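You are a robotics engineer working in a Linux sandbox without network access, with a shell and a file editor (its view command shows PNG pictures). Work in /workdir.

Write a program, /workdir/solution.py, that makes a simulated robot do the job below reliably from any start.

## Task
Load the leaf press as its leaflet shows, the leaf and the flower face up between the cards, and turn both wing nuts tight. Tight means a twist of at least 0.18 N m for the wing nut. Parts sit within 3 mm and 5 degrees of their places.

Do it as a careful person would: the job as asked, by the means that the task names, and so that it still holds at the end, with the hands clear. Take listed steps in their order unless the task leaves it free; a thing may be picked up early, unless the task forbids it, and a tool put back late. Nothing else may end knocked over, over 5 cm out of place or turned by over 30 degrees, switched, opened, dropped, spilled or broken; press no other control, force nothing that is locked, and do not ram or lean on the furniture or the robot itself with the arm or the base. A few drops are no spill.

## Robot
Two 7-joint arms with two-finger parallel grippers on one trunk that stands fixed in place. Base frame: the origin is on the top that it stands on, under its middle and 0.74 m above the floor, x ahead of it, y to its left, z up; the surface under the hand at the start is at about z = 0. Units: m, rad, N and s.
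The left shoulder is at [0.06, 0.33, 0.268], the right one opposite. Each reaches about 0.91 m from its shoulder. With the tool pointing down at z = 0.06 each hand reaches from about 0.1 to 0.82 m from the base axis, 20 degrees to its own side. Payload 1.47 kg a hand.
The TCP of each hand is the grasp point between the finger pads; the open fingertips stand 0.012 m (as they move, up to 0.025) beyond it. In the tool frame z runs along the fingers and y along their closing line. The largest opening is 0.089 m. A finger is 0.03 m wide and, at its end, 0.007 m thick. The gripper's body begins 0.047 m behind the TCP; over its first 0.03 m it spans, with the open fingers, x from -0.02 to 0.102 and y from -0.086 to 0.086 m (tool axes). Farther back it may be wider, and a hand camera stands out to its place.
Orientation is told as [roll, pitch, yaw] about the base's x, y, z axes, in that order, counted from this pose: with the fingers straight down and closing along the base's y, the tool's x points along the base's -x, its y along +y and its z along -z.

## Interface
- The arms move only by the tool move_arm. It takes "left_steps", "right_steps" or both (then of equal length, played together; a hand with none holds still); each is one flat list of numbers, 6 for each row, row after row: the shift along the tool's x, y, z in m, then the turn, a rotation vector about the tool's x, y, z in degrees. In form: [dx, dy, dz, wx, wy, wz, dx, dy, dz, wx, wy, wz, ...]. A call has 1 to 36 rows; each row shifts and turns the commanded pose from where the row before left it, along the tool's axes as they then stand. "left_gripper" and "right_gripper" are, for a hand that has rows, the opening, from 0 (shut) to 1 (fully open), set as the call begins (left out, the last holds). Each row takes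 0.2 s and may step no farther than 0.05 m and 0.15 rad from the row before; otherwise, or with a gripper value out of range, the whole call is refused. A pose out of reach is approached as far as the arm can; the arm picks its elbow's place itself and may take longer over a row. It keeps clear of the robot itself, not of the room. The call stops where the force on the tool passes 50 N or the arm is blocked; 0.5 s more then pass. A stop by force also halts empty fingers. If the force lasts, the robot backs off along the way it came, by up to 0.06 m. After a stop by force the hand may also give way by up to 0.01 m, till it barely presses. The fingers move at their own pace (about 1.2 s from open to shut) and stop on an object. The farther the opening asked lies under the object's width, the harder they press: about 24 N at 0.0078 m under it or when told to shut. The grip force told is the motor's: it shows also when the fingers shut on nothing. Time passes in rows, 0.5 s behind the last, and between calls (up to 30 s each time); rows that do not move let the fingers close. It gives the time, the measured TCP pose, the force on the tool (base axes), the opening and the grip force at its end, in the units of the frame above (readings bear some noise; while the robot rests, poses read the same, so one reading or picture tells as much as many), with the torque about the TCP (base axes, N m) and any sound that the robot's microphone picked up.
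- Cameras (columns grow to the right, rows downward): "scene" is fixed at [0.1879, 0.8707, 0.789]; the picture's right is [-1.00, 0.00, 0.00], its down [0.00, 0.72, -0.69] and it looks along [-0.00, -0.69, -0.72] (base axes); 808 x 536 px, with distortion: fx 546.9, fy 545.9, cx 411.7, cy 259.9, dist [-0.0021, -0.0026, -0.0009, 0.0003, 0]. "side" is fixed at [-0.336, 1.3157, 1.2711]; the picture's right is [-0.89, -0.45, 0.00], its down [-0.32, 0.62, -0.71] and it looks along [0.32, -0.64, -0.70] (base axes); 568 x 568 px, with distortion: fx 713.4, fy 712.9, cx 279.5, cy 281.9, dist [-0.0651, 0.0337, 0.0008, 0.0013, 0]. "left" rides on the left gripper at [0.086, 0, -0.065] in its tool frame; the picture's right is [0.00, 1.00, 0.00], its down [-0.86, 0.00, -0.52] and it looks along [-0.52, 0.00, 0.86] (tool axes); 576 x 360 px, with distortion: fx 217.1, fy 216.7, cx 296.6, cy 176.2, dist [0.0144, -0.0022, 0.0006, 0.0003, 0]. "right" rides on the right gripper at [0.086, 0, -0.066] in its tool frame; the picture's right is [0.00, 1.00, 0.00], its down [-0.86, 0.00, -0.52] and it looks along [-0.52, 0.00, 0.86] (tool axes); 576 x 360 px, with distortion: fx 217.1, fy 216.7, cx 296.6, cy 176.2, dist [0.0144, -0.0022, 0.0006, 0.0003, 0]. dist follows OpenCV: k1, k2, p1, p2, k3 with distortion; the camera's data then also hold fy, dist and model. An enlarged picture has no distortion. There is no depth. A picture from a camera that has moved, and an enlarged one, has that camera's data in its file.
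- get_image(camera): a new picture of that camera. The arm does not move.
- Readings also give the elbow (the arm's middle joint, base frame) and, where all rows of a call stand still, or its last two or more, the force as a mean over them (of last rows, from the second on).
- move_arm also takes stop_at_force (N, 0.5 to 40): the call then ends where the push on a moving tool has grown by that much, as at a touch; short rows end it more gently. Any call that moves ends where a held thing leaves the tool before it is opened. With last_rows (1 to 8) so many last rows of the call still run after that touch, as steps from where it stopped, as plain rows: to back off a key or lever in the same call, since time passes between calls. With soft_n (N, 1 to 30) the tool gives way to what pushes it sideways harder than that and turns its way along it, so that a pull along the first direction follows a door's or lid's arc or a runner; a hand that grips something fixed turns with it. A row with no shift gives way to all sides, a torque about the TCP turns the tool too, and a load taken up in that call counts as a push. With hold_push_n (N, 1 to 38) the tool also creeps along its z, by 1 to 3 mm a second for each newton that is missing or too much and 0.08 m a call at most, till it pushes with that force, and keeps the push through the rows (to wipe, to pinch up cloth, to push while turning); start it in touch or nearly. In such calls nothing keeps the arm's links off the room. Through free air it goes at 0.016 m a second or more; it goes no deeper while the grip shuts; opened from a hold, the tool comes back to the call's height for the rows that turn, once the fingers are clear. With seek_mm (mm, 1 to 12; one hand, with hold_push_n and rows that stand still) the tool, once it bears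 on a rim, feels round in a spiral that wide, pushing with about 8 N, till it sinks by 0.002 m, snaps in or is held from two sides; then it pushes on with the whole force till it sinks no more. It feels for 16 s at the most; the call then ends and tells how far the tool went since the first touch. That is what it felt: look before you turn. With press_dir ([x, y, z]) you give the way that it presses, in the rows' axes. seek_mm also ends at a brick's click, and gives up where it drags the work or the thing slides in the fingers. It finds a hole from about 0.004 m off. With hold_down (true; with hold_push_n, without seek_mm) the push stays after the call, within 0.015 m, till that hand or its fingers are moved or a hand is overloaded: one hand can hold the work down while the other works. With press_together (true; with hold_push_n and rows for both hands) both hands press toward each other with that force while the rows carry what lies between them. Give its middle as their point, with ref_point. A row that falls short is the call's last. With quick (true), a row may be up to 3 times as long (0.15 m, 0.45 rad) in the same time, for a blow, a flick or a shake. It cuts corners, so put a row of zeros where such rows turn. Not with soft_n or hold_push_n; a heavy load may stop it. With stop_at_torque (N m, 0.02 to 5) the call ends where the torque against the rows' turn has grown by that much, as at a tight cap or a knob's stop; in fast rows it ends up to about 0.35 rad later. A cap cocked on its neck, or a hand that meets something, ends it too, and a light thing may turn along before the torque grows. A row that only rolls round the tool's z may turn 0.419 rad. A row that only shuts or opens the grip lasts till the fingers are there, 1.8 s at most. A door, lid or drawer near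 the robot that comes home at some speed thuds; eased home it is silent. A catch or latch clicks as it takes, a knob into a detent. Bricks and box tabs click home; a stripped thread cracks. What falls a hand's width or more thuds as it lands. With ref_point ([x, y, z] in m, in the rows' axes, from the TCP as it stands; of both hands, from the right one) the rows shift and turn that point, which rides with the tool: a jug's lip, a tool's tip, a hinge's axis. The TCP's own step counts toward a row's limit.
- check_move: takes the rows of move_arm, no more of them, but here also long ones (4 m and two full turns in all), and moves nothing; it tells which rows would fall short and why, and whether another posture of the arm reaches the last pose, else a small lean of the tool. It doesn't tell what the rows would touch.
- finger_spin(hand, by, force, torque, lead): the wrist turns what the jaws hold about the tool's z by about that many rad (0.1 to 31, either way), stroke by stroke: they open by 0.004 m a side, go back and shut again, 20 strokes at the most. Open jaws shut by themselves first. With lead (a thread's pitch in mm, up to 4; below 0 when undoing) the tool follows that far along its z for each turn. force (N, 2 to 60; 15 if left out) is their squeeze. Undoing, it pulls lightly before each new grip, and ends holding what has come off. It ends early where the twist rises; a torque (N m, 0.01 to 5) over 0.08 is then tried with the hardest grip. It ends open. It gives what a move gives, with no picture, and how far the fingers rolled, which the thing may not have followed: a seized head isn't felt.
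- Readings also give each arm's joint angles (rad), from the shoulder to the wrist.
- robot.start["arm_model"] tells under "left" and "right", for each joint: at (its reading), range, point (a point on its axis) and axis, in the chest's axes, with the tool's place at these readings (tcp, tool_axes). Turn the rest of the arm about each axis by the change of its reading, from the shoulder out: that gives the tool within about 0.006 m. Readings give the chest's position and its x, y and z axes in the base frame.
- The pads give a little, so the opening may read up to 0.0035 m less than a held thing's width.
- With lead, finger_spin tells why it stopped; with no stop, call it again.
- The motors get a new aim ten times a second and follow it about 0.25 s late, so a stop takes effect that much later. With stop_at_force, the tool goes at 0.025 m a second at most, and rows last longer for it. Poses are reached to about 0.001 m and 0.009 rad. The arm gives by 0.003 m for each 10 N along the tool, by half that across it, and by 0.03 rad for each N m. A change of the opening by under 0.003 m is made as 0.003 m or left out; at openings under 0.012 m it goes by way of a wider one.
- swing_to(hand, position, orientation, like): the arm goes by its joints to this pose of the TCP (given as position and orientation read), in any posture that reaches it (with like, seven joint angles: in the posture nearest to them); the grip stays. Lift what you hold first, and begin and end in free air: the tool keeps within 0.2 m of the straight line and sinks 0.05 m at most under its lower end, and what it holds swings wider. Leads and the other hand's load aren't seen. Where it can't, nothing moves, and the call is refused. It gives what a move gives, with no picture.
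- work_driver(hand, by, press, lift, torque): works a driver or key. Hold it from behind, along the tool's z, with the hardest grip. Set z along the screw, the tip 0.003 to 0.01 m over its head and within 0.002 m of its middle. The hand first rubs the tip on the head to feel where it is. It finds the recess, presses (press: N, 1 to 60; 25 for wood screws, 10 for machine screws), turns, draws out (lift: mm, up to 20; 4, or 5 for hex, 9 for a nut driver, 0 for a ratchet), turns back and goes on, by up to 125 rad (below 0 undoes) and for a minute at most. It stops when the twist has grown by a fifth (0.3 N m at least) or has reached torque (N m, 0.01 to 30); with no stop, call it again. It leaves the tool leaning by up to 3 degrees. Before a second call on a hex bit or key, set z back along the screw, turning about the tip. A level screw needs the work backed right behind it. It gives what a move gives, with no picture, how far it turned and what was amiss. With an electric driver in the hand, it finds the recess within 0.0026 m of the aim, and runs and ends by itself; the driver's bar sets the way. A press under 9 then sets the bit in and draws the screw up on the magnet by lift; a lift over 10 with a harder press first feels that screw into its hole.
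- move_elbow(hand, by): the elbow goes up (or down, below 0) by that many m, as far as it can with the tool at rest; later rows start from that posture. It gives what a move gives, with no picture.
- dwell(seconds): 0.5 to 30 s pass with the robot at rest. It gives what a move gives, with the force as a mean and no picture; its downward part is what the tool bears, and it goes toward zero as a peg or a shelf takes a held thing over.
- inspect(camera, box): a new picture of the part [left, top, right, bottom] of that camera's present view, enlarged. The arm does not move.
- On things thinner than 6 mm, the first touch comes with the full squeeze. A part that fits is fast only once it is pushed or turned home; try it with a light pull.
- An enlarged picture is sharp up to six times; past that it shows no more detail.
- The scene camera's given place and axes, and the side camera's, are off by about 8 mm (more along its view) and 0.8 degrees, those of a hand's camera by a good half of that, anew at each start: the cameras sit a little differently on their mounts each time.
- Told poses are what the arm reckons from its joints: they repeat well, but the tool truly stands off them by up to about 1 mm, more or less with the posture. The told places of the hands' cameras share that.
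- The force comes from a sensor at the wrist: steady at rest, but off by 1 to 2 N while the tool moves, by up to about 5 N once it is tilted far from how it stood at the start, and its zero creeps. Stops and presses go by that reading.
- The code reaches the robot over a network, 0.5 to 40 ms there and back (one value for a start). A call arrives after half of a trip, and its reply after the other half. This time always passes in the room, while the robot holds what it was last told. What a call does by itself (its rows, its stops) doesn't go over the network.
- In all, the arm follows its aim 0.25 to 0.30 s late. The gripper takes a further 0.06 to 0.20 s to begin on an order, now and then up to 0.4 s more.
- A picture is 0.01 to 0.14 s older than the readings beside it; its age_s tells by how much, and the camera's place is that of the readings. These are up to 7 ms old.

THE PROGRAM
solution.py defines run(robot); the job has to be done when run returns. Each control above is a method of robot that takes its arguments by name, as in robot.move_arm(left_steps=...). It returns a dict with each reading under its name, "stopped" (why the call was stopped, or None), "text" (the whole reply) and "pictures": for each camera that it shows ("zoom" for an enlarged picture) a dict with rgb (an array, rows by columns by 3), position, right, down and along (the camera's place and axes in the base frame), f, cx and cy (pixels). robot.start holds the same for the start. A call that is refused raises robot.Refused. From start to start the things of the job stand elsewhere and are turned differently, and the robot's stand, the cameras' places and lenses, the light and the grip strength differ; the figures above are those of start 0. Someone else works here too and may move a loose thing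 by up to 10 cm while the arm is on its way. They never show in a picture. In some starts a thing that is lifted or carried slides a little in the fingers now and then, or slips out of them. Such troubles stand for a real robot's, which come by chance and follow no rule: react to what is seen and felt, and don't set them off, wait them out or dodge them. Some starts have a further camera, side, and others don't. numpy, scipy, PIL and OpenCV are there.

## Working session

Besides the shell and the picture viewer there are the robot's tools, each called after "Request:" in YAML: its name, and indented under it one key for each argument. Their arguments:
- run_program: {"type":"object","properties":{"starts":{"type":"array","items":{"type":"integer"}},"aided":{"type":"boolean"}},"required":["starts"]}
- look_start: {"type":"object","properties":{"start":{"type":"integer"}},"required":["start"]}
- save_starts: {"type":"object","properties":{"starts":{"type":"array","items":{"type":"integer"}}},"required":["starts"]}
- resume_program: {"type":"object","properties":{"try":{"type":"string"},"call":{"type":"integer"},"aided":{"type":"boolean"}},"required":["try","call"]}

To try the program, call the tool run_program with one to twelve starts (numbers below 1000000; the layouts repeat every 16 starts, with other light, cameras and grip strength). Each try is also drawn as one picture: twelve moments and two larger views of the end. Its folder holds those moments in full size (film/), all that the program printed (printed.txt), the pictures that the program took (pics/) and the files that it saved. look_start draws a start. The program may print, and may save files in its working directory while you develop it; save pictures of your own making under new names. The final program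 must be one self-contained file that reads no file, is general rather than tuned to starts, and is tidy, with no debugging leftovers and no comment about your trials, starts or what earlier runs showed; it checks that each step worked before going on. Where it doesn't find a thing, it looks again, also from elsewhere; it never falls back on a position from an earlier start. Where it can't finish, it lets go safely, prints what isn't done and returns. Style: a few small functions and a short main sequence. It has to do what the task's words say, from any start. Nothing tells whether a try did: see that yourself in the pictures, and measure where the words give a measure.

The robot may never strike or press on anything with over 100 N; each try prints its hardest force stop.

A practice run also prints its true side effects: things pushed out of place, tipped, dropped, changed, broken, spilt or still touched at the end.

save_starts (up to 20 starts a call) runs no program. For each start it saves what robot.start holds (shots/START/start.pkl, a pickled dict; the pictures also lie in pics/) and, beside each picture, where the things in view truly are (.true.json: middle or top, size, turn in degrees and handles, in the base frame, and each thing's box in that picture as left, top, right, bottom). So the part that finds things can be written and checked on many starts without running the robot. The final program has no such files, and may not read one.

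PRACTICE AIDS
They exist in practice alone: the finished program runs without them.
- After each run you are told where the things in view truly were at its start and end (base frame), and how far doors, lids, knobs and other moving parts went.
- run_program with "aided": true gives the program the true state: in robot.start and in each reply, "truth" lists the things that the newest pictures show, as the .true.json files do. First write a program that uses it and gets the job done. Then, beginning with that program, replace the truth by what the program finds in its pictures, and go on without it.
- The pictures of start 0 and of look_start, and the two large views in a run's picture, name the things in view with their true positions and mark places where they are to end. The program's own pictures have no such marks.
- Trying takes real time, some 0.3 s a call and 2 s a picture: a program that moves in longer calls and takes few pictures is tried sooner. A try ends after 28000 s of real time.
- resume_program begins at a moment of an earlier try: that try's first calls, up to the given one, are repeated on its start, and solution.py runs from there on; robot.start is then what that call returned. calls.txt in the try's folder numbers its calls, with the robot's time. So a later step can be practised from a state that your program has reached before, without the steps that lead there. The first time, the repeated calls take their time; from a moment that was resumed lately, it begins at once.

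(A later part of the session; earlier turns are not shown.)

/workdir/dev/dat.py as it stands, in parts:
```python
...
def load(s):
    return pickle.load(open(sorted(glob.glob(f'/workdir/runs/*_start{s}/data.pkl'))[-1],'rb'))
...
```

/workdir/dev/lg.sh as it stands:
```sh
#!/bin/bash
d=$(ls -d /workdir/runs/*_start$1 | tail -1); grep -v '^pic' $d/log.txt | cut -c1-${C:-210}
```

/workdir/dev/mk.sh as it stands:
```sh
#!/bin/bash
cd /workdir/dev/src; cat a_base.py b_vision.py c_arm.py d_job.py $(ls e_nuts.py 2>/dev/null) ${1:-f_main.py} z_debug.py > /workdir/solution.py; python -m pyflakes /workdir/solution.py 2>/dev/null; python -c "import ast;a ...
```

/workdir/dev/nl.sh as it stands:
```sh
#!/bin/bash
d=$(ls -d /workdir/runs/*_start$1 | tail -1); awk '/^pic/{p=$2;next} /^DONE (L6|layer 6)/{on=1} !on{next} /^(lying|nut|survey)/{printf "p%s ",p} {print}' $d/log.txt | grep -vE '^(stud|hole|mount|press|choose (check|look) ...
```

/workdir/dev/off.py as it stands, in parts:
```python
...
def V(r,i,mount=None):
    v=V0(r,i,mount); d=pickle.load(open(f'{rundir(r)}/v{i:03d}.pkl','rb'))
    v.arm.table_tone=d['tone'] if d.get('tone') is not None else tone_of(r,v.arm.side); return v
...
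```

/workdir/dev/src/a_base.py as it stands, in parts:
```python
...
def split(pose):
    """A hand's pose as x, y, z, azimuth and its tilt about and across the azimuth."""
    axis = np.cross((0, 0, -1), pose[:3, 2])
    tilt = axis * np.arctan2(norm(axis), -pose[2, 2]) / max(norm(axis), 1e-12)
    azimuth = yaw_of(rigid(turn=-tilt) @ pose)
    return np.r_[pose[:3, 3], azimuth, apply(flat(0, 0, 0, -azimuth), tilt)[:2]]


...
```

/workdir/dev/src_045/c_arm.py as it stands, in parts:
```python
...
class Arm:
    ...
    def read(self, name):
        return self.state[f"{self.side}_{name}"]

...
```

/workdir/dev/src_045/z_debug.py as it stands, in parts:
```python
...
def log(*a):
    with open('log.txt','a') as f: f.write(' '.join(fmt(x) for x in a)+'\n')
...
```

Request:
run_program:
  starts: [94,107,111,106]
  aided: true

```text
start 94: the program ran to its end; ended at 3490 s after 2101 calls; force stops 0; side effects: none; picture: runs/051_start94/film.png
truly, at the start (base frame, m): press base middle [0.272, 0.047, 0.027], turned -92.0 degrees; corrugated card middle [0.339, 0.314, 0.016], turned 0.0 degrees; leaf blotter middle [0.221, -0.212, 0.016], turned -11.0 degrees; corrugated card middle [0.34, 0.4, 0.016], turned 0.0 degrees; flower blotter middle [0.339, 0.228, 0.016], turned 0.0 degrees; corrugated card middle [0.237, -0.127, 0.016], turned -11.0 degrees; top board middle [0.403, 0.533, 0.019], turned -125.0 degrees; wing nut middle [0.355, 0.117, 0.007], turned -133.0 degrees; wing nut middle [0.383, 0.0, 0.007], turned 137.0 degrees; long slatted rest middle [0.339, 0.357, 0.007], turned -90.0 degrees; leaf press leaflet middle [0.587, 0.146, 0.133], turned -80.0 degrees; short slatted rest middle [0.229, -0.17, 0.007], turned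 -101.0 degrees; root brew flagon middle [0.377, -0.375, 0.068], turned -90.0 degrees; airlock bell middle [0.252, -0.325, 0.016], turned -90.0 degrees
truly, at the end (base frame, m): press base middle [0.267, 0.054, 0.027], turned -96.0 degrees; corrugated card middle [0.267, 0.054, 0.025], turned -96.0 degrees; leaf blotter middle [0.267, 0.054, 0.021], turned 85.0 degrees; corrugated card middle [0.267, 0.055, 0.032], turned -96.0 degrees; flower blotter middle [0.267, 0.053, 0.028], turned 84.0 degrees; corrugated card middle [0.268, 0.054, 0.018], turned 84.0 degrees; top board middle [0.267, 0.055, 0.04], turned 85.0 degrees; wing nut middle [0.275, 0.139, 0.055], turned -4.0 degrees; wing nut middle [0.259, -0.032, 0.055], turned 83.0 degrees; short slatted rest middle [0.229, -0.17, 0.007], turned -101.0 degrees; mesh screen middle [0.357, 0.761, 0.06], turned 0.0 degrees; airlock bell middle [0.252, -0.325, 0.016], turned -90.0 degrees; leaf press leaflet middle [0.587, 0.146, 0.133], turned -80.0 degrees; screen stand middle [0.357, 0.815, 0.018], turned -90.0 degrees; root brew flagon middle [0.377, -0.375, 0.068], turned -90.0 degrees; yellow bung middle [0.262, -0.395, 0.014], turned -90.0 degrees

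start 107: the program ran to its end; ended at 2563 s after 1615 calls; force stops 0; side effects: none; picture: runs/051_start107/film.png
truly, at the start (base frame, m): press base middle [0.196, -0.077, 0.027], turned 111.0 degrees; corrugated card middle [0.224, 0.185, 0.016], turned -9.0 degrees; leaf blotter middle [0.25, -0.355, 0.016], turned 6.0 degrees; corrugated card middle [0.238, 0.27, 0.016], turned -9.0 degrees; flower blotter middle [0.21, 0.1, 0.016], turned -9.0 degrees; corrugated card middle [0.241, -0.27, 0.016], turned 6.0 degrees; top board middle [0.234, 0.372, 0.02], turned 175.0 degrees; wing nut middle [0.334, -0.087, 0.007], turned -50.0 degrees; wing nut middle [0.319, -0.144, 0.007], turned 7.0 degrees; leaf press leaflet middle [0.556, -0.135, 0.133], turned -85.0 degrees; root brew flagon middle [0.327, -0.525, 0.068], turned -90.0 degrees; short slatted rest middle [0.245, -0.312, 0.007], turned -84.0 degrees; long slatted rest middle [0.231, 0.227, 0.007], turned -99.0 degrees; airlock bell middle [0.202, -0.475, 0.016], turned -90.0 degrees; yellow airlock cap middle [0.367, -0.61, 0.006], turned -90.0 degrees; yellow bung middle [0.212, -0.545, 0.014], turned -90.0 degrees
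truly, at the end (base frame, m): press base middle [0.192, -0.066, 0.027], turned 103.0 degrees; corrugated card middle [0.193, -0.065, 0.018], turned -77.0 degrees; leaf blotter middle [0.193, -0.066, 0.021], turned -77.0 degrees; corrugated card middle [0.192, -0.066, 0.032], turned -77.0 degrees; flower blotter middle [0.193, -0.066, 0.028], turned -77.0 degrees; corrugated card middle [0.193, -0.066, 0.025], turned -77.0 degrees; top board middle [0.192, -0.065, 0.04], turned 103.0 degrees; wing nut middle [0.212, -0.15, 0.055], turned -34.0 degrees; wing nut middle [0.173, 0.018, 0.055], turned -73.0 degrees; long slatted rest middle [0.231, 0.222, 0.007], turned -99.0 degrees; leaf press leaflet middle [0.556, -0.135, 0.133], turned -85.0 degrees; short slatted rest middle [0.245, -0.312, 0.007], turned -84.0 degrees; drying safe leaflet middle [0.571, 0.9, 0.133], turned -90.0 degrees

start 111: the program ran to its end; ended at 1843 s after 1180 calls; force stops 0; side effects: none; picture: runs/051_start111/film.png
truly, at the start (base frame, m): press base middle [0.182, 0.016, 0.027], turned -173.0 degrees; corrugated card middle [0.336, 0.304, 0.016], turned -3.0 degrees; leaf blotter middle [0.233, -0.215, 0.016], turned -6.0 degrees; corrugated card middle [0.34, 0.39, 0.016], turned -3.0 degrees; flower blotter middle [0.332, 0.218, 0.016], turned -3.0 degrees; corrugated card middle [0.241, -0.129, 0.016], turned -6.0 degrees; top board middle [0.318, 0.539, 0.014], turned 144.0 degrees; wing nut middle [0.409, 0.12, 0.009], turned -129.0 degrees; wing nut middle [0.276, 0.13, 0.007], turned -77.0 degrees; leaf press leaflet middle [0.612, 0.117, 0.133], turned -93.0 degrees; long slatted rest middle [0.338, 0.347, 0.007], turned -93.0 degrees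; mesh screen middle [0.357, 0.761, 0.06], turned 0.0 degrees; mesh screen middle [0.357, 0.797, 0.06], turned 0.0 degrees; mesh screen middle [0.357, 0.833, 0.06], turned 0.0 degrees; short slatted rest middle [0.237, -0.172, 0.007], turned -96.0 degrees; screen stand middle [0.357, 0.815, 0.018], turned -90.0 degrees
truly, at the end (base frame, m): press base middle [0.217, -0.001, 0.027], turned 162.0 degrees; corrugated card middle [0.216, -0.001, 0.032], turned -18.0 degrees; leaf blotter middle [0.217, -0.001, 0.021], turned -19.0 degrees; corrugated card middle [0.216, 0.0, 0.018], turned -18.0 degrees; flower blotter middle [0.217, -0.001, 0.028], turned -18.0 degrees; corrugated card middle [0.217, -0.001, 0.025], turned 161.0 degrees; top board middle [0.217, -0.001, 0.04], turned 162.0 degrees; wing nut middle [0.135, 0.026, 0.055], turned -59.0 degrees; wing nut middle [0.299, -0.028, 0.055], turned -39.0 degrees; short slatted rest middle [0.237, -0.172, 0.007], turned -96.0 degrees; mesh screen middle [0.357, 0.761, 0.06], turned 0.0 degrees; mesh screen middle [0.357, 0.797, 0.06], turned 0.0 degrees; mesh screen middle [0.357, 0.833, 0.06], turned 0.0 degrees; leaf press leaflet middle [0.612, 0.117, 0.133], turned -93.0 degrees; long slatted rest middle [0.338, 0.347, 0.007], turned -93.0 degrees; screen stand middle [0.357, 0.815, 0.018], turned -90.0 degrees

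start 106: the program ran to its end; ended at 1996 s after 1284 calls; force stops 1, the hardest at 56 N; side effects: none; picture: runs/051_start106/film.png
truly, at the start (base frame, m): press base middle [0.166, -0.183, 0.027], turned 11.0 degrees; corrugated card middle [0.218, 0.062, 0.016], turned 6.0 degrees; leaf blotter middle [0.276, -0.481, 0.016], turned -11.0 degrees; corrugated card middle [0.209, 0.147, 0.016], turned 6.0 degrees; flower blotter middle [0.227, -0.024, 0.016], turned 6.0 degrees; corrugated card middle [0.292, -0.397, 0.016], turned -11.0 degrees; top board middle [0.364, 0.31, 0.006], turned -77.0 degrees; wing nut middle [0.318, -0.158, 0.007], turned -178.0 degrees; wing nut middle [0.315, -0.243, 0.007], turned -150.0 degrees; leaf press leaflet middle [0.531, -0.091, 0.133], turned -87.0 degrees; root brew flagon middle [0.327, -0.625, 0.068], turned -90.0 degrees; short slatted rest middle [0.284, -0.439, 0.007], turned -101.0 degrees; yellow airlock cap middle [0.367, -0.71, 0.006], turned -90.0 degrees; red airlock middle [0.367, -0.802, 0.051], turned -90.0 degrees; long slatted rest middle [0.213, 0.105, 0.007], turned -84.0 degrees; airlock leaflet middle [0.571, -0.84, 0.133], turned -90.0 degrees
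truly, at the end (base frame, m): press base middle [0.144, -0.153, 0.027], turned -7.0 degrees; corrugated card middle [0.144, -0.152, 0.032], turned -7.0 degrees; leaf blotter middle [0.144, -0.152, 0.021], turned -7.0 degrees; corrugated card middle [0.144, -0.153, 0.025], turned -6.0 degrees; flower blotter middle [0.144, -0.152, 0.028], turned -6.0 degrees; corrugated card middle [0.144, -0.152, 0.018], turned -7.0 degrees; top board middle [0.143, -0.153, 0.04], turned -6.0 degrees; wing nut middle [0.229, -0.163, 0.055], turned -99.0 degrees; wing nut middle [0.059, -0.142, 0.055], turned 112.0 degrees; long slatted rest middle [0.213, 0.105, 0.007], turned -84.0 degrees; leaf press leaflet middle [0.584, -0.086, 0.133], turned -85.0 degrees; mesh screen middle [0.307, 0.619, 0.06], turned 0.0 degrees; mesh screen middle [0.307, 0.583, 0.06], turned 0.0 degrees; short slatted rest middle [0.284, -0.439, 0.007], turned -101.0 degrees; mesh screen middle [0.307, 0.547, 0.06], turned 0.0 degrees; mesh screen middle [0.307, 0.511, 0.06], turned 0.0 degrees
```

```bash
cd /workdir/dev; for s in 94 107 111 106; do echo "== $s"; ./nl.sh $s | grep -E 'DROPPED|MISHAP|DONE|action' | cut -c1-100 | head -60; done
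```

```text
== 94
DONE L6 666.3 426.4
action move_nut 0.033 0.012
DROPPED 722.8 [0.289 0.069 0.110 0.773 0.003 0.002]
MISHAP N1 test drop
action move_nut 0.033 0.004
DROPPED 853 [0.270 0.035 0.101 -1.879 -0.002 -0.002]
MISHAP N1 test drop
action move_nut 0.033 0.004
MISHAP N1 the left arm : the held thing left the tool
action move_nut 0.033 0.004
MISHAP N1 the left arm : the held thing left the tool
action move_nut 0.017 0.012
action move_nut 0.033 0.004
MISHAP N1 the right arm : the held thing left the tool
action move_nut 0.033 0.004
MISHAP N1 the right arm : the held thing left the tool
action move_nut 0.033 0.004
MISHAP N1 the left arm : the held thing left the tool
action fit_on 1
DROPPED 1595 [0.262 0.048 0.109 2.166 -0.004 -0.]
MISHAP N1 test drop
action fit_on 1
DONE N1 2016 1682
action move_nut 0.033 0.004
DROPPED 2070 [0.289 0.009 0.110 0.821 0.002 0.]
MISHAP N2 test drop
action move_nut 0.019 0.012
DROPPED 2202 [0.269 0.054 0.109 1.565 0.002 0.003]
MISHAP N2 test drop
action move_nut 0.033 0.004
MISHAP N2 the fingers did not close on the part
action move_nut 0.033 0.004
MISHAP N2 the fingers did not close on the part
action move_nut 0.033 0.004
action move_nut 0.033 0.004
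MISHAP N2 the nut does not lie as it did
action move_nut 0.033 0.004
action fit_on -1
DROPPED 2780 [0.261 -0.027 0.103 0.270 0.004 0.003]
MISHAP N2 test drop
action move_nut 0.033 0.012
action fit_on -1
MISHAP N2 the nut does not run down the thread
MISHAP N2 the nut does not run down the thread
DONE N2 3396 3487
== 107
DONE L6 575.9 321.7
action move_nut 0.033 0.012
DROPPED 612.6 [0.289 -0.083 0.110 -2.170 0.007 0.002]
MISHAP N1 test drop
action fit_on 1
DROPPED 731.6 [0.217 -0.138 0.105 -0.094 -0.003 0.002]
MISHAP N1 test drop
action move_nut 0.033 0.012
DROPPED 825.3 [0.211 -0.098 0.100 1.771 0.002 0.003]
MISHAP N1 test drop
action move_nut 0.033 0.004
action move_nut 0.033 0.004
action fit_on 1
DONE N1 1420 1007
action move_nut 0.033 0.004
DROPPED 1481 [0.290 -0.116 0.110 -0.839 0. 0.]
MISHAP N2 test drop
action move_nut 0.026 0.012
DROPPED 1613 [0.289 -0.075 0.110 0.253 0.002 -0.002]
MISHAP N2 test drop
MISHAP N2 no wing nut was seen
MISHAP N2 no wing nut was seen
action move_nut 0.013 0.012
action fit_on -1
DROPPED 1966 [0.159 0.061 0.109 -0.575 0. 0.]
MISHAP N2 test drop
action move_nut 0.033 0.012
action move_nut 0.033 0.004
MISHAP N2 the right arm : the held thing left the tool
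action fit_on -1
DONE N2 2183 2560
== 111
DONE L6 736.1 559.2
action move_nut 0.033 0.004
DROPPED 797.8 [0.225 0.018 0.110 1.047 -0.003 -0.977]
MISHAP N1 test drop
action fit_on 1
DROPPED 913.3 [0.244 0.018 0.109 2.624 -0.002 0.002]
MISHAP N1 test drop
action fit_on 1
DONE N1 960.2 1358
action fit_on -1
MISHAP N2 the left arm : the held thing left the tool
action fit_on -1
DONE N2 1454 1839
== 106
DONE L6 556.1 483.9
action move_nut 0.033 0.004
action fit_on 1
DROPPED 677.9 [0.257 -0.146 0.109 -2.630 0. -0.002]
MISHAP N1 test drop
action fit_on 1
DONE N1 716.6 1089
action move_nut 0.033 0.004
DROPPED 1174 [0.143 -0.136 0.110 -1.041 0.001 -1.094]
MISHAP N2 test drop
action move_nut 0.014 0.012
DROPPED 1304 [0.149 -0.144 0.110 -0.169 0.003 0.]
MISHAP N2 test drop
action move_nut 0.014 0.012
action fit_on -1
DROPPED 1483 [0.064 -0.092 0.109 -0.964 -0. 0.005]
MISHAP N2 test drop
MISHAP N2 the right arm : the force on the tool passed its limit at 56 N (the readings are from afte
action fit_on -1
DONE N2 1617 1992
```

```bash
cd /workdir/dev; python - <<'EOF'
import glob,pickle
last=None
for f in sorted(glob.glob('/workdir/runs/051_start106/v*.pkl')):
    d=pickle.load(open(f,'rb'))
    for t in d['truth']:
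        if t['name']=='leaf press leaflet':
            c=(tuple(t['centre']),t['yaw'])
            if c!=last: print(prev if last else '', '->', f[-8:],d['t'],d['side'],c)
            last=c; prev=(f[-8:],d['t'])
EOF
./lg.sh 106 | awk '/DROPPED 1483/{on=1} on' | head -12 | cut -c1-250
```

```text
 -> v000.pkl 30.2 left ((0.531, -0.091, 0.133), -87.0)
('v116.pkl', 1537.2) -> v121.pkl 1594.6 left ((0.584, -0.086, 0.133), -85.0)
DROPPED 1483 [ 0.0641 -0.092   0.1098 -0.9646 -0.      0.005 ]
MISHAP N2 test drop
survey nut 0.00(594,-308,0) nut 0.00(149,-142,36) base 0.00(150,-146,-6)
choose look at a stud right 0.008547 [ 0.0164 -0.1859  0.114   0.7854 -0.     -0.    ] 2
 * 1552 right [ 0.0171 -0.1854  0.1501  0.7816 -0.005  -0.005 ] [-0.4 0.1 -0.3] elb 0.2969  []
 * 1555 right [ 0.0163 -0.1858  0.1136  0.7896  0.002  -0.002 ] [-0.5 0.7 -0.4] elb 0.306  []
nut 0 [ 0.0645 -0.1378  0.045 ] 90 [0. 0. 1.]
stud 0.9867 0.6 4.9
choose look at a nut right 0.007487 [ 0.1013 -0.1905  0.112   0.7854 -0.     -0.    ] 1
 * 1558 right [ 0.1009 -0.1912  0.1498  0.7886  0.003   0.002 ] [-0.5 0.3 -0.4] elb 0.233  []
 * 1561 right [ 0.101  -0.1908  0.1114  0.7786  0.004  -0.    ] [-0.3 0.4 -0.2] elb 0.2579  []
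nut 0 [ 0.1494 -0.1425  0.045 ] 0 [0. 0. 1.]
```

```bash
cd /workdir/dev; C=330 ./lg.sh 106 | awk '/DROPPED 1483/{on=1} on' | sed -n 12,30p; python off.py 106 3 111-116 
```

```text
nut 0 [ 0.1494 -0.1425  0.045 ] 0 [0. 0. 1.]
choose look at a nut right 0.2635 [ 0.5459 -0.2602  0.1    -0.7854 -0.      0.    ] 1
 * 1573 right [ 0.5491 -0.2535  0.1501 -0.7564  0.077  -0.03  ] [-5.3 0.5 2] elb 0.5521 stopped in row 3 (right hand): the force on the tool passed its limit at 56 N (the readings are from after the stop); the commande []
MISHAP N2 the right arm stopped short: stopped in row 3 (right hand): the force on the tool passed its limit at 56 N (the readings are from after the stop); the commanded pose is now the measured one
survey nut 0.00(64,-73,0) base 0.00(147,-145,-6)
choose look at a stud right 0.009549 [ 0.1101 -0.1842  0.114   2.3562 -0.      0.    ] 3
 * 1650 right [ 0.1105 -0.1844  0.1136  2.3576 -0.005   0.003 ] [-0.2 0.5 -0.2] elb 0.3281  []
nut 0 [ 0.062  -0.1361  0.045 ] 45 [0. 0. 1.]
stud 0.9684 3.7 3
choose look at a nut right 0.007687 [ 0.0645 -0.142   0.1     1.5708 -0.      0.    ] 1
nut 0.8497 [ 0.0659 -0.0741  0.    ] 100.5 [0. 0. 1.]
choose take nut 2 right 0.02208 [ 0.0659 -0.0741  0.0358  1.7539 -0.      0.    ] 11
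action fit_on -1
nut 0.8509 [ 0.066 -0.074  0.   ] 100.8 [0. 0. 1.]
took 0.0032 0.003 25 0 0 [-0.3 0.7 -0.3]
held [ 0.0118  0.2722 34.499 ]
 * 1686 right [ 0.0395 -0.196   0.1133  1.1746 -0.      0.002 ] [-0.5 0.8 -0.2] elb 0.2082  []
 * 1688 right [ 0.0398 -0.196   0.1134  1.1746  0.001   0.003 ] [-0.4 1 -0.5] elb 0.208  []
stud 0.9909 -0.1 0.1
```

View /workdir/dev/a.png

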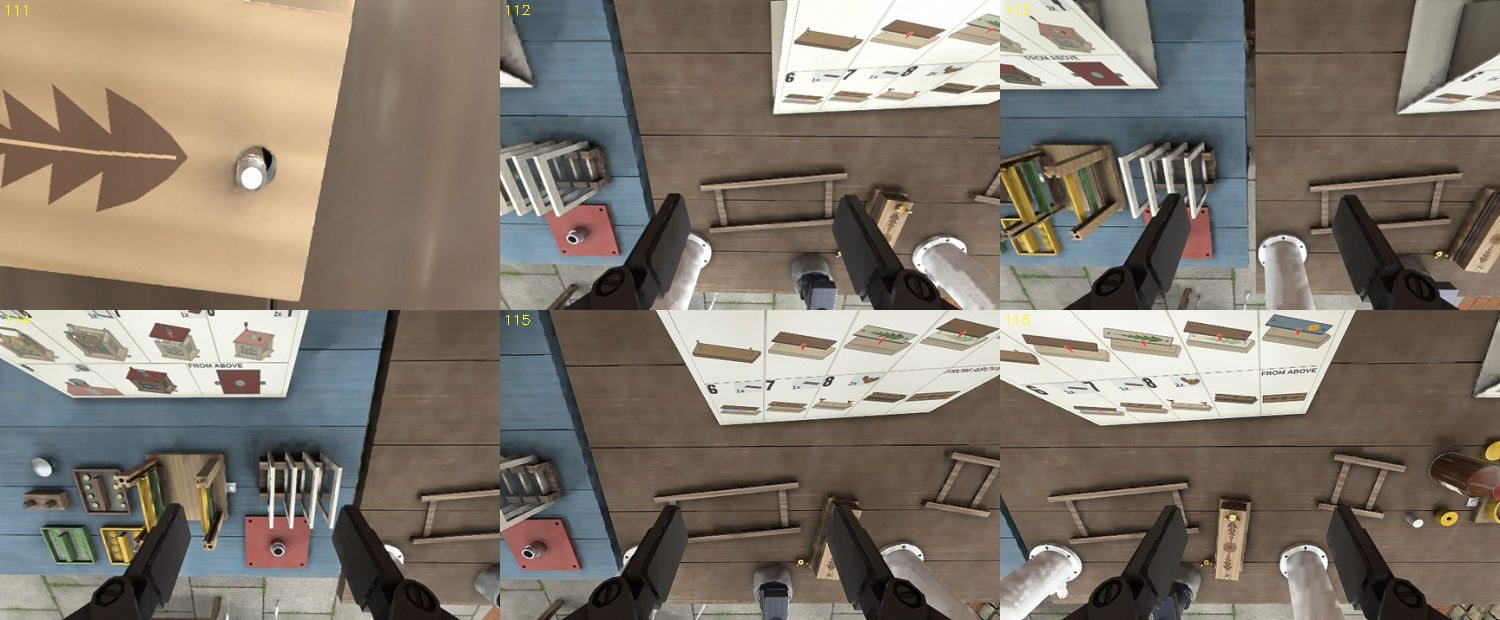

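```bash
cd /workdir/dev; C=200 ./lg.sh 94 | awk '/DROPPED 853/{on=1} /DROPPED 1595/{on=0} on' | grep -vE '^(stud|choose look|survey|nut 0 |action)' | sed -E 's/ +/ /g; s/stopped in row ([0-9]+) \([a-z]+ hand\)/r\1/; s/the force on the tool changed.*/touch/; s/; the comm.*//' | cut -c1-150
```

```text
DROPPED 853 [ 0.2707 0.0358 0.1014 -1.8796 -0.002 -0.002 ]
MISHAP N1 test drop
nut 0.004458 [0.2793 0.1298 0.045 ] 162.5 [0. 0. 1.]
nut 0.7944 [0.2759 0.0613 0.052 ] -20.19 [-0.3452 -0.9385 0. ]
choose take nut 1 left 0.02286 [ 0.2681 0.0402 0.071 -1.9233 -0. 0. ] 4
nut 0.8408 [0.276 0.0622 0.052 ] -18.11 [-0.3109 -0.9504 0. ]
 * 956.2 left [ 0.2699 0.0405 0.0693 -1.8916 0.002 0.002 ] [0.5 -1.4 0.6] elb 0.564 r27: touch
 * 959.9 left [ 0.271 0.0391 0.0758 -1.8906 0.002 0.002 ] [1.6 -1.6 5] elb 0.564 r1: the held thing left the tool
MISHAP N1 the left arm stopped short: r1: the held thing left the tool
nut 0.801 [0.2772 0.0607 0.052 ] -27.21 [-0.4572 -0.8893 0. ]
choose take nut 1 left 0.03795 [ 0.2669 0.0407 0.071 -2.0457 -0. -0. ] 4
nut 0.8385 [0.2753 0.0613 0.052 ] -21.55 [-0.3673 -0.9301 0. ]
 * 1077 left [ 0.2673 0.0398 0.0692 -1.9446 0.004 -0. ] [0.6 -1.2 1.5] elb 0.5638 r27: touch
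 * 1080 left [ 0.2676 0.0398 0.0742 -1.9446 0.002 0.002 ] [0.3 -1.2 3] elb 0.5641 r1: the held thing left the tool
MISHAP N1 the left arm stopped short: r1: the held thing left the tool
nut 0.8542 [0.2752 0.0609 0.052 ] -30.11 [-0.5017 -0.865 0. ]
choose take nut 1 right 0.05337 [ 0.2707 0.0532 0.0716 -0.5256 -0. -0. ] 4
nut 0.8085 [0.2759 0.0613 0.052 ] -26.59 [-0.4477 -0.8942 0. ]
 * 1177 right [ 0.2722 0.054 0.0707 -0.4676 0. -0.002 ] [-0.5 -0.2 2.4] elb 0.549 r26: touch
took 0.0175 0.0178 27.9 0.002523 0.003463 [-0.1 0.2 1.3]
nut 0.8886 [0.2629 0.0449 0.052 ] 103.8 [0.9713 0.2381 0. ]
choose take nut 1 right 0.01996 [ 0.2848 0.0503 0.071 0.2404 -0. 0. ] 4
nut 0.8547 [0.2646 0.0443 0.052 ] 106.4 [0.9591 0.283 0. ]
 * 1259 right [0.286 0.0506 0.0691 0.2876 0.002 0.005 ] [-0.1 0.5 1.2] elb 0.5471 r26: touch
 * 1262 right [ 0.2867 0.052 0.0742 0.2896 -0.005 0.002 ] [-0.3 0.3 2.4] elb 0.5482 r1: the held thing left the tool
MISHAP N1 the right arm stopped short: r1: the held thing left the tool
nut 0.7964 [0.2654 0.044 0.052 ] 100.4 [0.9836 0.1806 0. ]
choose take nut 1 right 0.01902 [ 0.2875 0.0481 0.071 0.1816 -0. -0. ] 4
nut 0.8643 [0.2654 0.044 0.052 ] 102 [0.9781 0.2081 0. ]
 * 1370 right [ 0.288 0.0485 0.0692 0.2116 -0. -0.003 ] [-0.2 0.2 1.3] elb 0.548 r27: touch
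 * 1374 right [ 0.288 0.0501 0.0749 0.2106 0.003 -0.004 ] [0 1 1.5] elb 0.549 r1: the held thing left the tool
MISHAP N1 the right arm stopped short: r1: the held thing left the tool
nut 0.86 [0.2655 0.0439 0.052 ] 96.75 [0.9931 0.1176 0. ]
choose take nut 1 left 0.02474 [ 0.2879 0.0466 0.071 0.1179 -0. 0. ] 4
nut 0.8332 [0.266 0.0436 0.052 ] 96.39 [0.9938 0.1113 0. ]
 * 1499 left [0.2884 0.0455 0.0692 0.1116 0.002 0. ] [1.1 -0.3 0.1] elb 0.5632 r27: touch
 * 1502 left [0.2885 0.0457 0.0707 0.1106 0. 0. ] [1.1 -1.1 0.4] elb 0.5632 r1: the held thing left the tool
MISHAP N1 the left arm stopped short: r1: the held thing left the tool
nut 0.8464 [0.2625 0.0498 0.045 ] 124.8 [0. 0. 1.]
choose take nut 1 right 0.01267 [ 0.2625 0.0498 0.0808 2.1779 -0. -0. ] 10
nut 0.8166 [0.2626 0.0489 0.045 ] 124.3 [0. 0. 1.]
took 0.003 0.003 24.8 0 0 [-0.1 0.4 1.2]
```

```bash
cd /workdir/dev; awk '/^pic/{p=$2;next} /DROPPED 853/{on=1} /DROPPED 1595/{on=0} on&&/^nut 0\.[6-9]/{printf "%s ",p}' /workdir/runs/051_start94/log.txt > ids.txt; cat ids.txt; python - <<'EOF'
from off import *
for i in map(int,open('ids.txt').read().split()):
    v=V(94,i); print(i,[{k:t[k] for k in t if k not in('name','box','size')} for t in v.truth if t['name']=='wing nut' and t['centre'][2]>0.04])
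EOF
python off.py 94 4 $(cut -d' ' -f2,4,6,8,10,12,13 ids.txt)
```

```text
95 96 105 106 115 116 119 120 129 130 139 140 149 150 95 [{'centre': [0.273, 0.053, 0.052], 'yaw': 160.0, 'tilt': 90, 'foot_top_z': [0.04, 0.064]}]
96 [{'centre': [0.273, 0.053, 0.052], 'yaw': 160.0, 'tilt': 90, 'foot_top_z': [0.04, 0.064]}]
105 [{'centre': [0.272, 0.053, 0.052], 'yaw': 156.0, 'tilt': 90, 'foot_top_z': [0.04, 0.064]}]
106 [{'centre': [0.272, 0.053, 0.052], 'yaw': 156.0, 'tilt': 90, 'foot_top_z': [0.04, 0.064]}]
115 [{'centre': [0.27, 0.053, 0.052], 'yaw': 153.0, 'tilt': 90, 'foot_top_z': [0.04, 0.064]}]
116 [{'centre': [0.27, 0.053, 0.052], 'yaw': 153.0, 'tilt': 90, 'foot_top_z': [0.04, 0.064]}]
119 [{'centre': [0.272, 0.047, 0.052], 'yaw': -75.0, 'tilt': 90, 'foot_top_z': [0.04, 0.064]}]
120 [{'centre': [0.272, 0.047, 0.052], 'yaw': -75.0, 'tilt': 90, 'foot_top_z': [0.04, 0.064]}]
129 [{'centre': [0.273, 0.045, 0.052], 'yaw': -80.0, 'tilt': 90, 'foot_top_z': [0.04, 0.064]}]
130 [{'centre': [0.273, 0.045, 0.052], 'yaw': -80.0, 'tilt': 90, 'foot_top_z': [0.04, 0.064]}]
139 [{'centre': [0.275, 0.044, 0.052], 'yaw': -86.0, 'tilt': 90, 'foot_top_z': [0.04, 0.064]}]
140 [{'centre': [0.275, 0.044, 0.052], 'yaw': -86.0, 'tilt': 90, 'foot_top_z': [0.04, 0.064]}]
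149 [{'centre': [0.262, 0.049, 0.055], 'yaw': -55.0, 'tilt': 0, 'foot_top_z': [0.046, 0.064]}]
150 [{'centre': [0.262, 0.049, 0.055], 'yaw': -55.0, 'tilt': 0, 'foot_top_z': [0.046, 0.064]}]
```

View /workdir/dev/a.png

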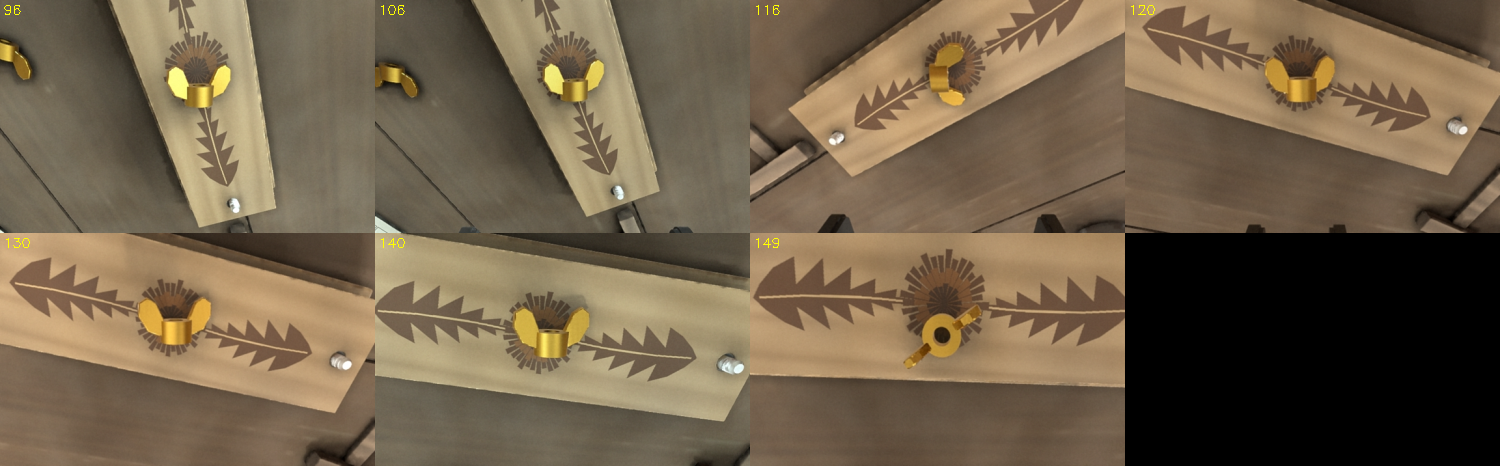

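```bash
cd /workdir/dev; awk '$2>945 && $2<962' /workdir/runs/051_start94/calls.txt; cat > src/m_t.py <<'EOF'


def run(robot):
    r = robot.dwell(seconds=0.5)
    def show(tag, r):
        log(tag, r['t'], r['left_position'], r['left_contact_force'], r['left_grip_width'], r['left_gripper_force'], r['stopped'],
            [(t['centre'], t['yaw'], t['tilt']) for t in r.get('truth', []) if t['name'] in ('wing nut', 'top board') and t['centre'][2] > 0.03])
    show('start', r)
    for w in (0.040, 0.036, 0.0325, 0.027):
        show(w, robot.move_arm(left_steps=[0] * 6, left_gripper=w / 0.089))
    show('up', robot.move_arm(left_steps=[0, 0, -0.01, 0, 0, 0] * 2))
EOF
./mk.sh m_t.py
```

```text
586 945.3 s move_arm
587 946.9 s move_arm
588 949.2 s move_arm
589 950.3 s move_arm
590 956.2 s move_arm
591 957.3 s move_arm
592 959.9 s move_arm
593 961.5 s move_arm
```

Request:
resume_program:
  try: "051_start94"
  call: 591
  aided: true

```text
start 94: the program ran to its end; ended at 965 s after 6 calls; force stops 0; side effects: press nut1 is still touched; picture: runs/052_start94/film.png
truly, at the start (base frame, m): press base middle [0.272, 0.047, 0.027], turned -92.0 degrees; corrugated card middle [0.339, 0.314, 0.016], turned 0.0 degrees; leaf blotter middle [0.221, -0.212, 0.016], turned -11.0 degrees; corrugated card middle [0.34, 0.4, 0.016], turned 0.0 degrees; flower blotter middle [0.339, 0.228, 0.016], turned 0.0 degrees; corrugated card middle [0.237, -0.127, 0.016], turned -11.0 degrees; top board middle [0.403, 0.533, 0.019], turned -125.0 degrees; wing nut middle [0.355, 0.117, 0.007], turned -133.0 degrees; wing nut middle [0.383, 0.0, 0.007], turned 137.0 degrees; long slatted rest middle [0.339, 0.357, 0.007], turned -90.0 degrees;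 leaf press leaflet middle [0.587, 0.146, 0.133], turned -80.0 degrees; short slatted rest middle [0.229, -0.17, 0.007], turned -101.0 degrees; root brew flagon middle [0.377, -0.375, 0.068], turned -90.0 degrees; airlock bell middle [0.252, -0.325, 0.016], turned -90.0 degrees
truly, at the end (base frame, m): press base middle [0.272, 0.047, 0.027], turned -92.0 degrees; corrugated card middle [0.272, 0.048, 0.025], turned -92.0 degrees; leaf blotter middle [0.271, 0.047, 0.021], turned 88.0 degrees; corrugated card middle [0.272, 0.048, 0.032], turned -92.0 degrees; flower blotter middle [0.272, 0.047, 0.028], turned 88.0 degrees; corrugated card middle [0.272, 0.048, 0.018], turned 88.0 degrees; top board middle [0.272, 0.047, 0.04], turned 88.0 degrees; wing nut middle [0.274, 0.053, 0.072], turned 160.0 degrees; wing nut middle [0.383, 0.0, 0.007], turned 137.0 degrees; short slatted rest middle [0.229, -0.17, 0.007], turned -101.0 degrees; flower brew flagon middle [0.377, -0.805, 0.068], turned -90.0 degrees; leaf press leaflet middle [0.587, 0.146, 0.133], turned -80.0 degrees; long slatted rest middle [0.339, 0.357, 0.007], turned -90.0 degrees; red airlock middle [0.417, -0.552, 0.051], turned -90.0 degrees; airlock bell middle [0.252, -0.325, 0.016], turned -90.0 degrees; airlock block middle [0.417, -0.59, 0.017], turned -90.0 degrees
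```

```bash
cd /workdir/dev; C=300 ./lg.sh 94
```

```text
start 958.3 [0.2692 0.0408 0.0707] [0.4 -1.3 0.7] 0.0441 0.2 None [[[0.272 0.047 0.04] 88 0] [[0.273 0.053 0.052] 160 90]]
0.04 959.5 [0.2693 0.0408 0.0707] [0.5 -1.3 0.6] 0.0399 0 None [[[0.272 0.047 0.04] 88 0] [[0.273 0.053 0.052] 160 90]]
0.036 960.4 [0.2693 0.0408 0.0706] [0.5 -1.3 0.7] 0.0361 0 None [[[0.272 0.047 0.04] 88 0] [[0.273 0.053 0.052] 160 90]]
0.0325 961.6 [0.2693 0.0408 0.0706] [0.5 -1.3 0.7] 0.0319 0.3 None [[[0.272 0.047 0.04] 88 0] [[0.274 0.053 0.052] 160 90]]
0.027 963.4 [0.2697 0.0412 0.0703] [0.3 -0.9 0.8] 0.035 1.3 stopped in row 1 (left hand): the held thing left the tool; the commanded pose is now the measured one [[[0.272 0.047 0.04] 88 0] [[0.273 0.053 0.052] 159 90]]
up 964.8 [0.2698 0.0414 0.0905] [0.8 -1.1 0.3] 0.0319 16 None [[[0.272 0.047 0.04] 88 0] [[0.274 0.053 0.072] 160 90]]
```

```bash
cd /workdir/dev; cat > src/m_t.py <<'EOF'


def run(robot):
    r = robot.dwell(seconds=0.5)
    def show(tag, r):
        log(tag, r['t'], r['left_position'], r['left_contact_force'], r['left_grip_width'], r['left_gripper_force'], (r['stopped'] or '')[:60],
            [(t['centre'], t['yaw'], t['tilt']) for t in r.get('truth', []) if t['name'] in ('wing nut',) and t['centre'][2] > 0.03])
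    show('start', r)
    for dz in (0, 0.001, 0.001, 0.001):
        show(('dz', dz), robot.move_arm(left_steps=[0, 0, -dz, 0, 0, 0] + [0] * 6))
        show('grip', robot.move_arm(left_steps=[0] * 6, left_gripper=0.027 / 0.089))
        show('wait', robot.move_arm(left_steps=[0] * 12))
        r = robot.move_arm(left_steps=[0] * 6, left_gripper=0.044 / 0.089); show('open', r)
EOF
./mk.sh m_t.py
```

```text
(no output)
```

Request:
resume_program:
  try: "051_start94"
  call: 591
  aided: true

```text
start 94: the program ran to its end; ended at 977 s after 17 calls; force stops 0; side effects: none; picture: runs/053_start94/film.png
truly, at the start (base frame, m): press base middle [0.272, 0.047, 0.027], turned -92.0 degrees; corrugated card middle [0.339, 0.314, 0.016], turned 0.0 degrees; leaf blotter middle [0.221, -0.212, 0.016], turned -11.0 degrees; corrugated card middle [0.34, 0.4, 0.016], turned 0.0 degrees; flower blotter middle [0.339, 0.228, 0.016], turned 0.0 degrees; corrugated card middle [0.237, -0.127, 0.016], turned -11.0 degrees; top board middle [0.403, 0.533, 0.019], turned -125.0 degrees; wing nut middle [0.355, 0.117, 0.007], turned -133.0 degrees; wing nut middle [0.383, 0.0, 0.007], turned 137.0 degrees; long slatted rest middle [0.339, 0.357, 0.007], turned -90.0 degrees; leaf press leaflet middle [0.587, 0.146, 0.133], turned -80.0 degrees; short slatted rest middle [0.229, -0.17, 0.007], turned -101.0 degrees; root brew flagon middle [0.377, -0.375, 0.068], turned -90.0 degrees; airlock bell middle [0.252, -0.325, 0.016], turned -90.0 degrees
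truly, at the end (base frame, m): press base middle [0.272, 0.047, 0.027], turned -92.0 degrees; corrugated card middle [0.272, 0.048, 0.025], turned -92.0 degrees; leaf blotter middle [0.271, 0.047, 0.021], turned 88.0 degrees; corrugated card middle [0.272, 0.048, 0.032], turned -92.0 degrees; flower blotter middle [0.272, 0.047, 0.028], turned 88.0 degrees; corrugated card middle [0.272, 0.048, 0.018], turned 88.0 degrees; top board middle [0.272, 0.048, 0.04], turned 88.0 degrees; wing nut middle [0.271, 0.053, 0.052], turned 155.0 degrees; wing nut middle [0.383, 0.0, 0.007], turned 137.0 degrees; short slatted rest middle [0.229, -0.17, 0.007], turned -101.0 degrees; flower brew flagon middle [0.377, -0.805, 0.068], turned -90.0 degrees; leaf press leaflet middle [0.587, 0.146, 0.133], turned -80.0 degrees; long slatted rest middle [0.339, 0.357, 0.007], turned -90.0 degrees; red airlock middle [0.417, -0.552, 0.051], turned -90.0 degrees; airlock bell middle [0.252, -0.325, 0.016], turned -90.0 degrees; airlock block middle [0.417, -0.59, 0.017], turned -90.0 degrees
```

```bash
cd /workdir/dev; C=300 ./lg.sh 94
```

```text
start 958.3 [0.2692 0.0408 0.0707] [0.4 -1.3 0.7] 0.0441 0.2  [[[0.273 0.053 0.052] 160 90]]
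[dz 0] 959.2 [0.2692 0.0408 0.0707] [0.5 -1.3 0.6] 0.0441 0  [[[0.273 0.053 0.052] 160 90]]
grip 961.5 [0.27 0.0397 0.074] [0.2 -1.9 6.7] 0.0274 0.8  [[[0.272 0.052 0.054] 156 92]]
wait 962.4 [0.27 0.0397 0.074] [0.2 -1.8 6.7] 0.0274 1.5  [[[0.272 0.053 0.054] 156 92]]
open 964 [0.2699 0.04 0.0742] [0.4 -1.2 0.4] 0.0437 0.2  [[[0.273 0.052 0.052] 155 90]]
[dz 0.001] 964.9 [0.269 0.0407 0.0721] [0.7 -0.9 0.6] 0.0437 0  [[[0.273 0.052 0.052] 155 90]]
grip 967 [0.2695 0.0399 0.0741] [-0.2 -0.7 2.6] 0.0277 0.5 stopped in row 1 (left hand): the held thing left the tool;  [[[0.271 0.053 0.052] 154 92]]
wait 968 [0.2695 0.0399 0.0741] [-0.2 -0.8 2.2] 0.0277 0.5  [[[0.272 0.053 0.052] 154 92]]
open 969.1 [0.2695 0.04 0.074] [0.6 -1.2 0.7] 0.0437 0  [[[0.272 0.053 0.052] 155 90]]
[dz 0.001] 970 [0.2695 0.0399 0.0741] [0.7 -1.2 0.6] 0.0437 0  [[[0.272 0.053 0.052] 155 90]]
grip 971.1 [0.2697 0.0399 0.0749] [0.7 -1.2 0.8] 0.0262 0  [[[0.271 0.053 0.052] 155 90]]
wait 972.1 [0.2696 0.0399 0.0749] [0.7 -1.3 0.7] 0.0262 0.2  [[[0.271 0.053 0.052] 155 90]]
open 973.2 [0.2696 0.0399 0.0748] [0.7 -1.3 0.8] 0.0437 0  [[[0.271 0.053 0.052] 155 90]]
[dz 0.001] 974.1 [0.2696 0.04 0.076] [0.8 -1.2 0.8] 0.0437 0.1  [[[0.271 0.053 0.052] 155 90]]
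grip 975.2 [0.2696 0.04 0.076] [0.7 -1.3 0.7] 0.0262 0  [[[0.271 0.053 0.052] 155 90]]
wait 976.1 [0.2696 0.04 0.076] [0.7 -1.2 0.7] 0.0262 0.1  [[[0.271 0.053 0.052] 155 90]]
open 977.3 [0.2696 0.04 0.0759] [0.8 -1.3 0.8] 0.0437 0  [[[0.271 0.053 0.052] 155 90]]
```

```bash
cd /workdir/dev; cat > src/m_t.py <<'EOF'


def run(robot):
    r = robot.dwell(seconds=0.5)
    def show(tag, r):
        log(tag, r['left_position'], r['left_contact_force'], r['left_grip_width'], r['left_gripper_force'], (r['stopped'] or '')[30:50],
            [(t['centre'], t['yaw'], t['tilt']) for t in r.get('truth', []) if t['name'] in ('wing nut',) and t['centre'][2] > 0.03])
    robot.move_arm(left_steps=[-0.004, 0, 0, 0, 0, 0] + [0] * 6)
    for dz in (0, 0.001, 0.001, 0.001, 0.001, 0.001):
        show(('dz', dz), robot.move_arm(left_steps=[0, 0, -dz, 0, 0, 0] + [0] * 6))
        show('grip', robot.move_arm(left_steps=[0] * 6, left_gripper=0.027 / 0.089))
        robot.move_arm(left_steps=[0] * 6, left_gripper=0.044 / 0.089)
EOF
./mk.sh m_t.py
```

```text
(no output)
```

Request:
resume_program:
  try: "051_start94"
  call: 591
  aided: true

```text
start 94: the program ran to its end; ended at 980 s after 20 calls; force stops 0; side effects: none; picture: runs/054_start94/film.png
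truly, at the start (base frame, m): press base middle [0.272, 0.047, 0.027], turned -92.0 degrees; corrugated card middle [0.339, 0.314, 0.016], turned 0.0 degrees; leaf blotter middle [0.221, -0.212, 0.016], turned -11.0 degrees; corrugated card middle [0.34, 0.4, 0.016], turned 0.0 degrees; flower blotter middle [0.339, 0.228, 0.016], turned 0.0 degrees; corrugated card middle [0.237, -0.127, 0.016], turned -11.0 degrees; top board middle [0.403, 0.533, 0.019], turned -125.0 degrees; wing nut middle [0.355, 0.117, 0.007], turned -133.0 degrees; wing nut middle [0.383, 0.0, 0.007], turned 137.0 degrees; long slatted rest middle [0.339, 0.357, 0.007], turned -90.0 degrees; leaf press leaflet middle [0.587, 0.146, 0.133], turned -80.0 degrees; short slatted rest middle [0.229, -0.17, 0.007], turned -101.0 degrees; root brew flagon middle [0.377, -0.375, 0.068], turned -90.0 degrees; airlock bell middle [0.252, -0.325, 0.016], turned -90.0 degrees
truly, at the end (base frame, m): press base middle [0.272, 0.047, 0.027], turned -92.0 degrees; corrugated card middle [0.272, 0.048, 0.025], turned -92.0 degrees; leaf blotter middle [0.271, 0.047, 0.021], turned 88.0 degrees; corrugated card middle [0.272, 0.048, 0.032], turned -92.0 degrees; flower blotter middle [0.272, 0.047, 0.028], turned 88.0 degrees; corrugated card middle [0.272, 0.048, 0.018], turned 88.0 degrees; top board middle [0.273, 0.047, 0.04], turned 88.0 degrees; wing nut middle [0.271, 0.052, 0.052], turned 153.0 degrees; wing nut middle [0.383, 0.0, 0.007], turned 137.0 degrees; short slatted rest middle [0.229, -0.17, 0.007], turned -101.0 degrees; leaf press leaflet middle [0.587, 0.146, 0.133], turned -80.0 degrees; flower brew flagon middle [0.377, -0.805, 0.068], turned -90.0 degrees; long slatted rest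 middle [0.339, 0.357, 0.007], turned -90.0 degrees; red airlock middle [0.417, -0.552, 0.051], turned -90.0 degrees; airlock bell middle [0.252, -0.325, 0.016], turned -90.0 degrees; airlock block middle [0.417, -0.59, 0.017], turned -90.0 degrees
```

```bash
cd /workdir/dev; C=300 ./lg.sh 94
```

```text
[dz 0] [0.2705 0.0438 0.0706] [0.5 -1.1 0.7] 0.0441 0  [[[0.273 0.053 0.052] 160 90]]
grip [0.2712 0.0426 0.0748] [0.6 -1.4 0.7] 0.0296 0.9 the held thing left  [[[0.271 0.052 0.052] 152 90]]
[dz 0.001] [0.2713 0.0427 0.0762] [0.7 -1 0.6] 0.0437 0  [[[0.271 0.052 0.052] 153 90]]
grip [0.2713 0.0428 0.0761] [0.7 -1 0.7] 0.027 0  [[[0.271 0.052 0.052] 153 90]]
[dz 0.001] [0.2712 0.0427 0.077] [0.7 -1.1 0.8] 0.0437 0.1  [[[0.271 0.052 0.052] 153 90]]
grip [0.2712 0.0427 0.0769] [0.7 -1.1 0.8] 0.027 0  [[[0.271 0.052 0.052] 153 90]]
[dz 0.001] [0.2713 0.0428 0.0779] [0.7 -1.2 0.7] 0.0437 0  [[[0.271 0.052 0.052] 153 90]]
grip [0.2713 0.0428 0.0779] [0.7 -1.3 0.8] 0.027 0  [[[0.271 0.052 0.052] 153 90]]
[dz 0.001] [0.2714 0.0428 0.0788] [0.8 -1.4 0.8] 0.0437 0.1  [[[0.271 0.052 0.052] 153 90]]
grip [0.2714 0.0428 0.0787] [0.7 -1.5 0.8] 0.027 0.1  [[[0.271 0.052 0.052] 153 90]]
[dz 0.001] [0.2714 0.0426 0.0799] [0.8 -1.4 0.6] 0.0437 0.1  [[[0.271 0.052 0.052] 153 90]]
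grip [0.2714 0.0426 0.0798] [0.8 -1.3 0.6] 0.027 0.1  [[[0.271 0.052 0.052] 153 90]]
```

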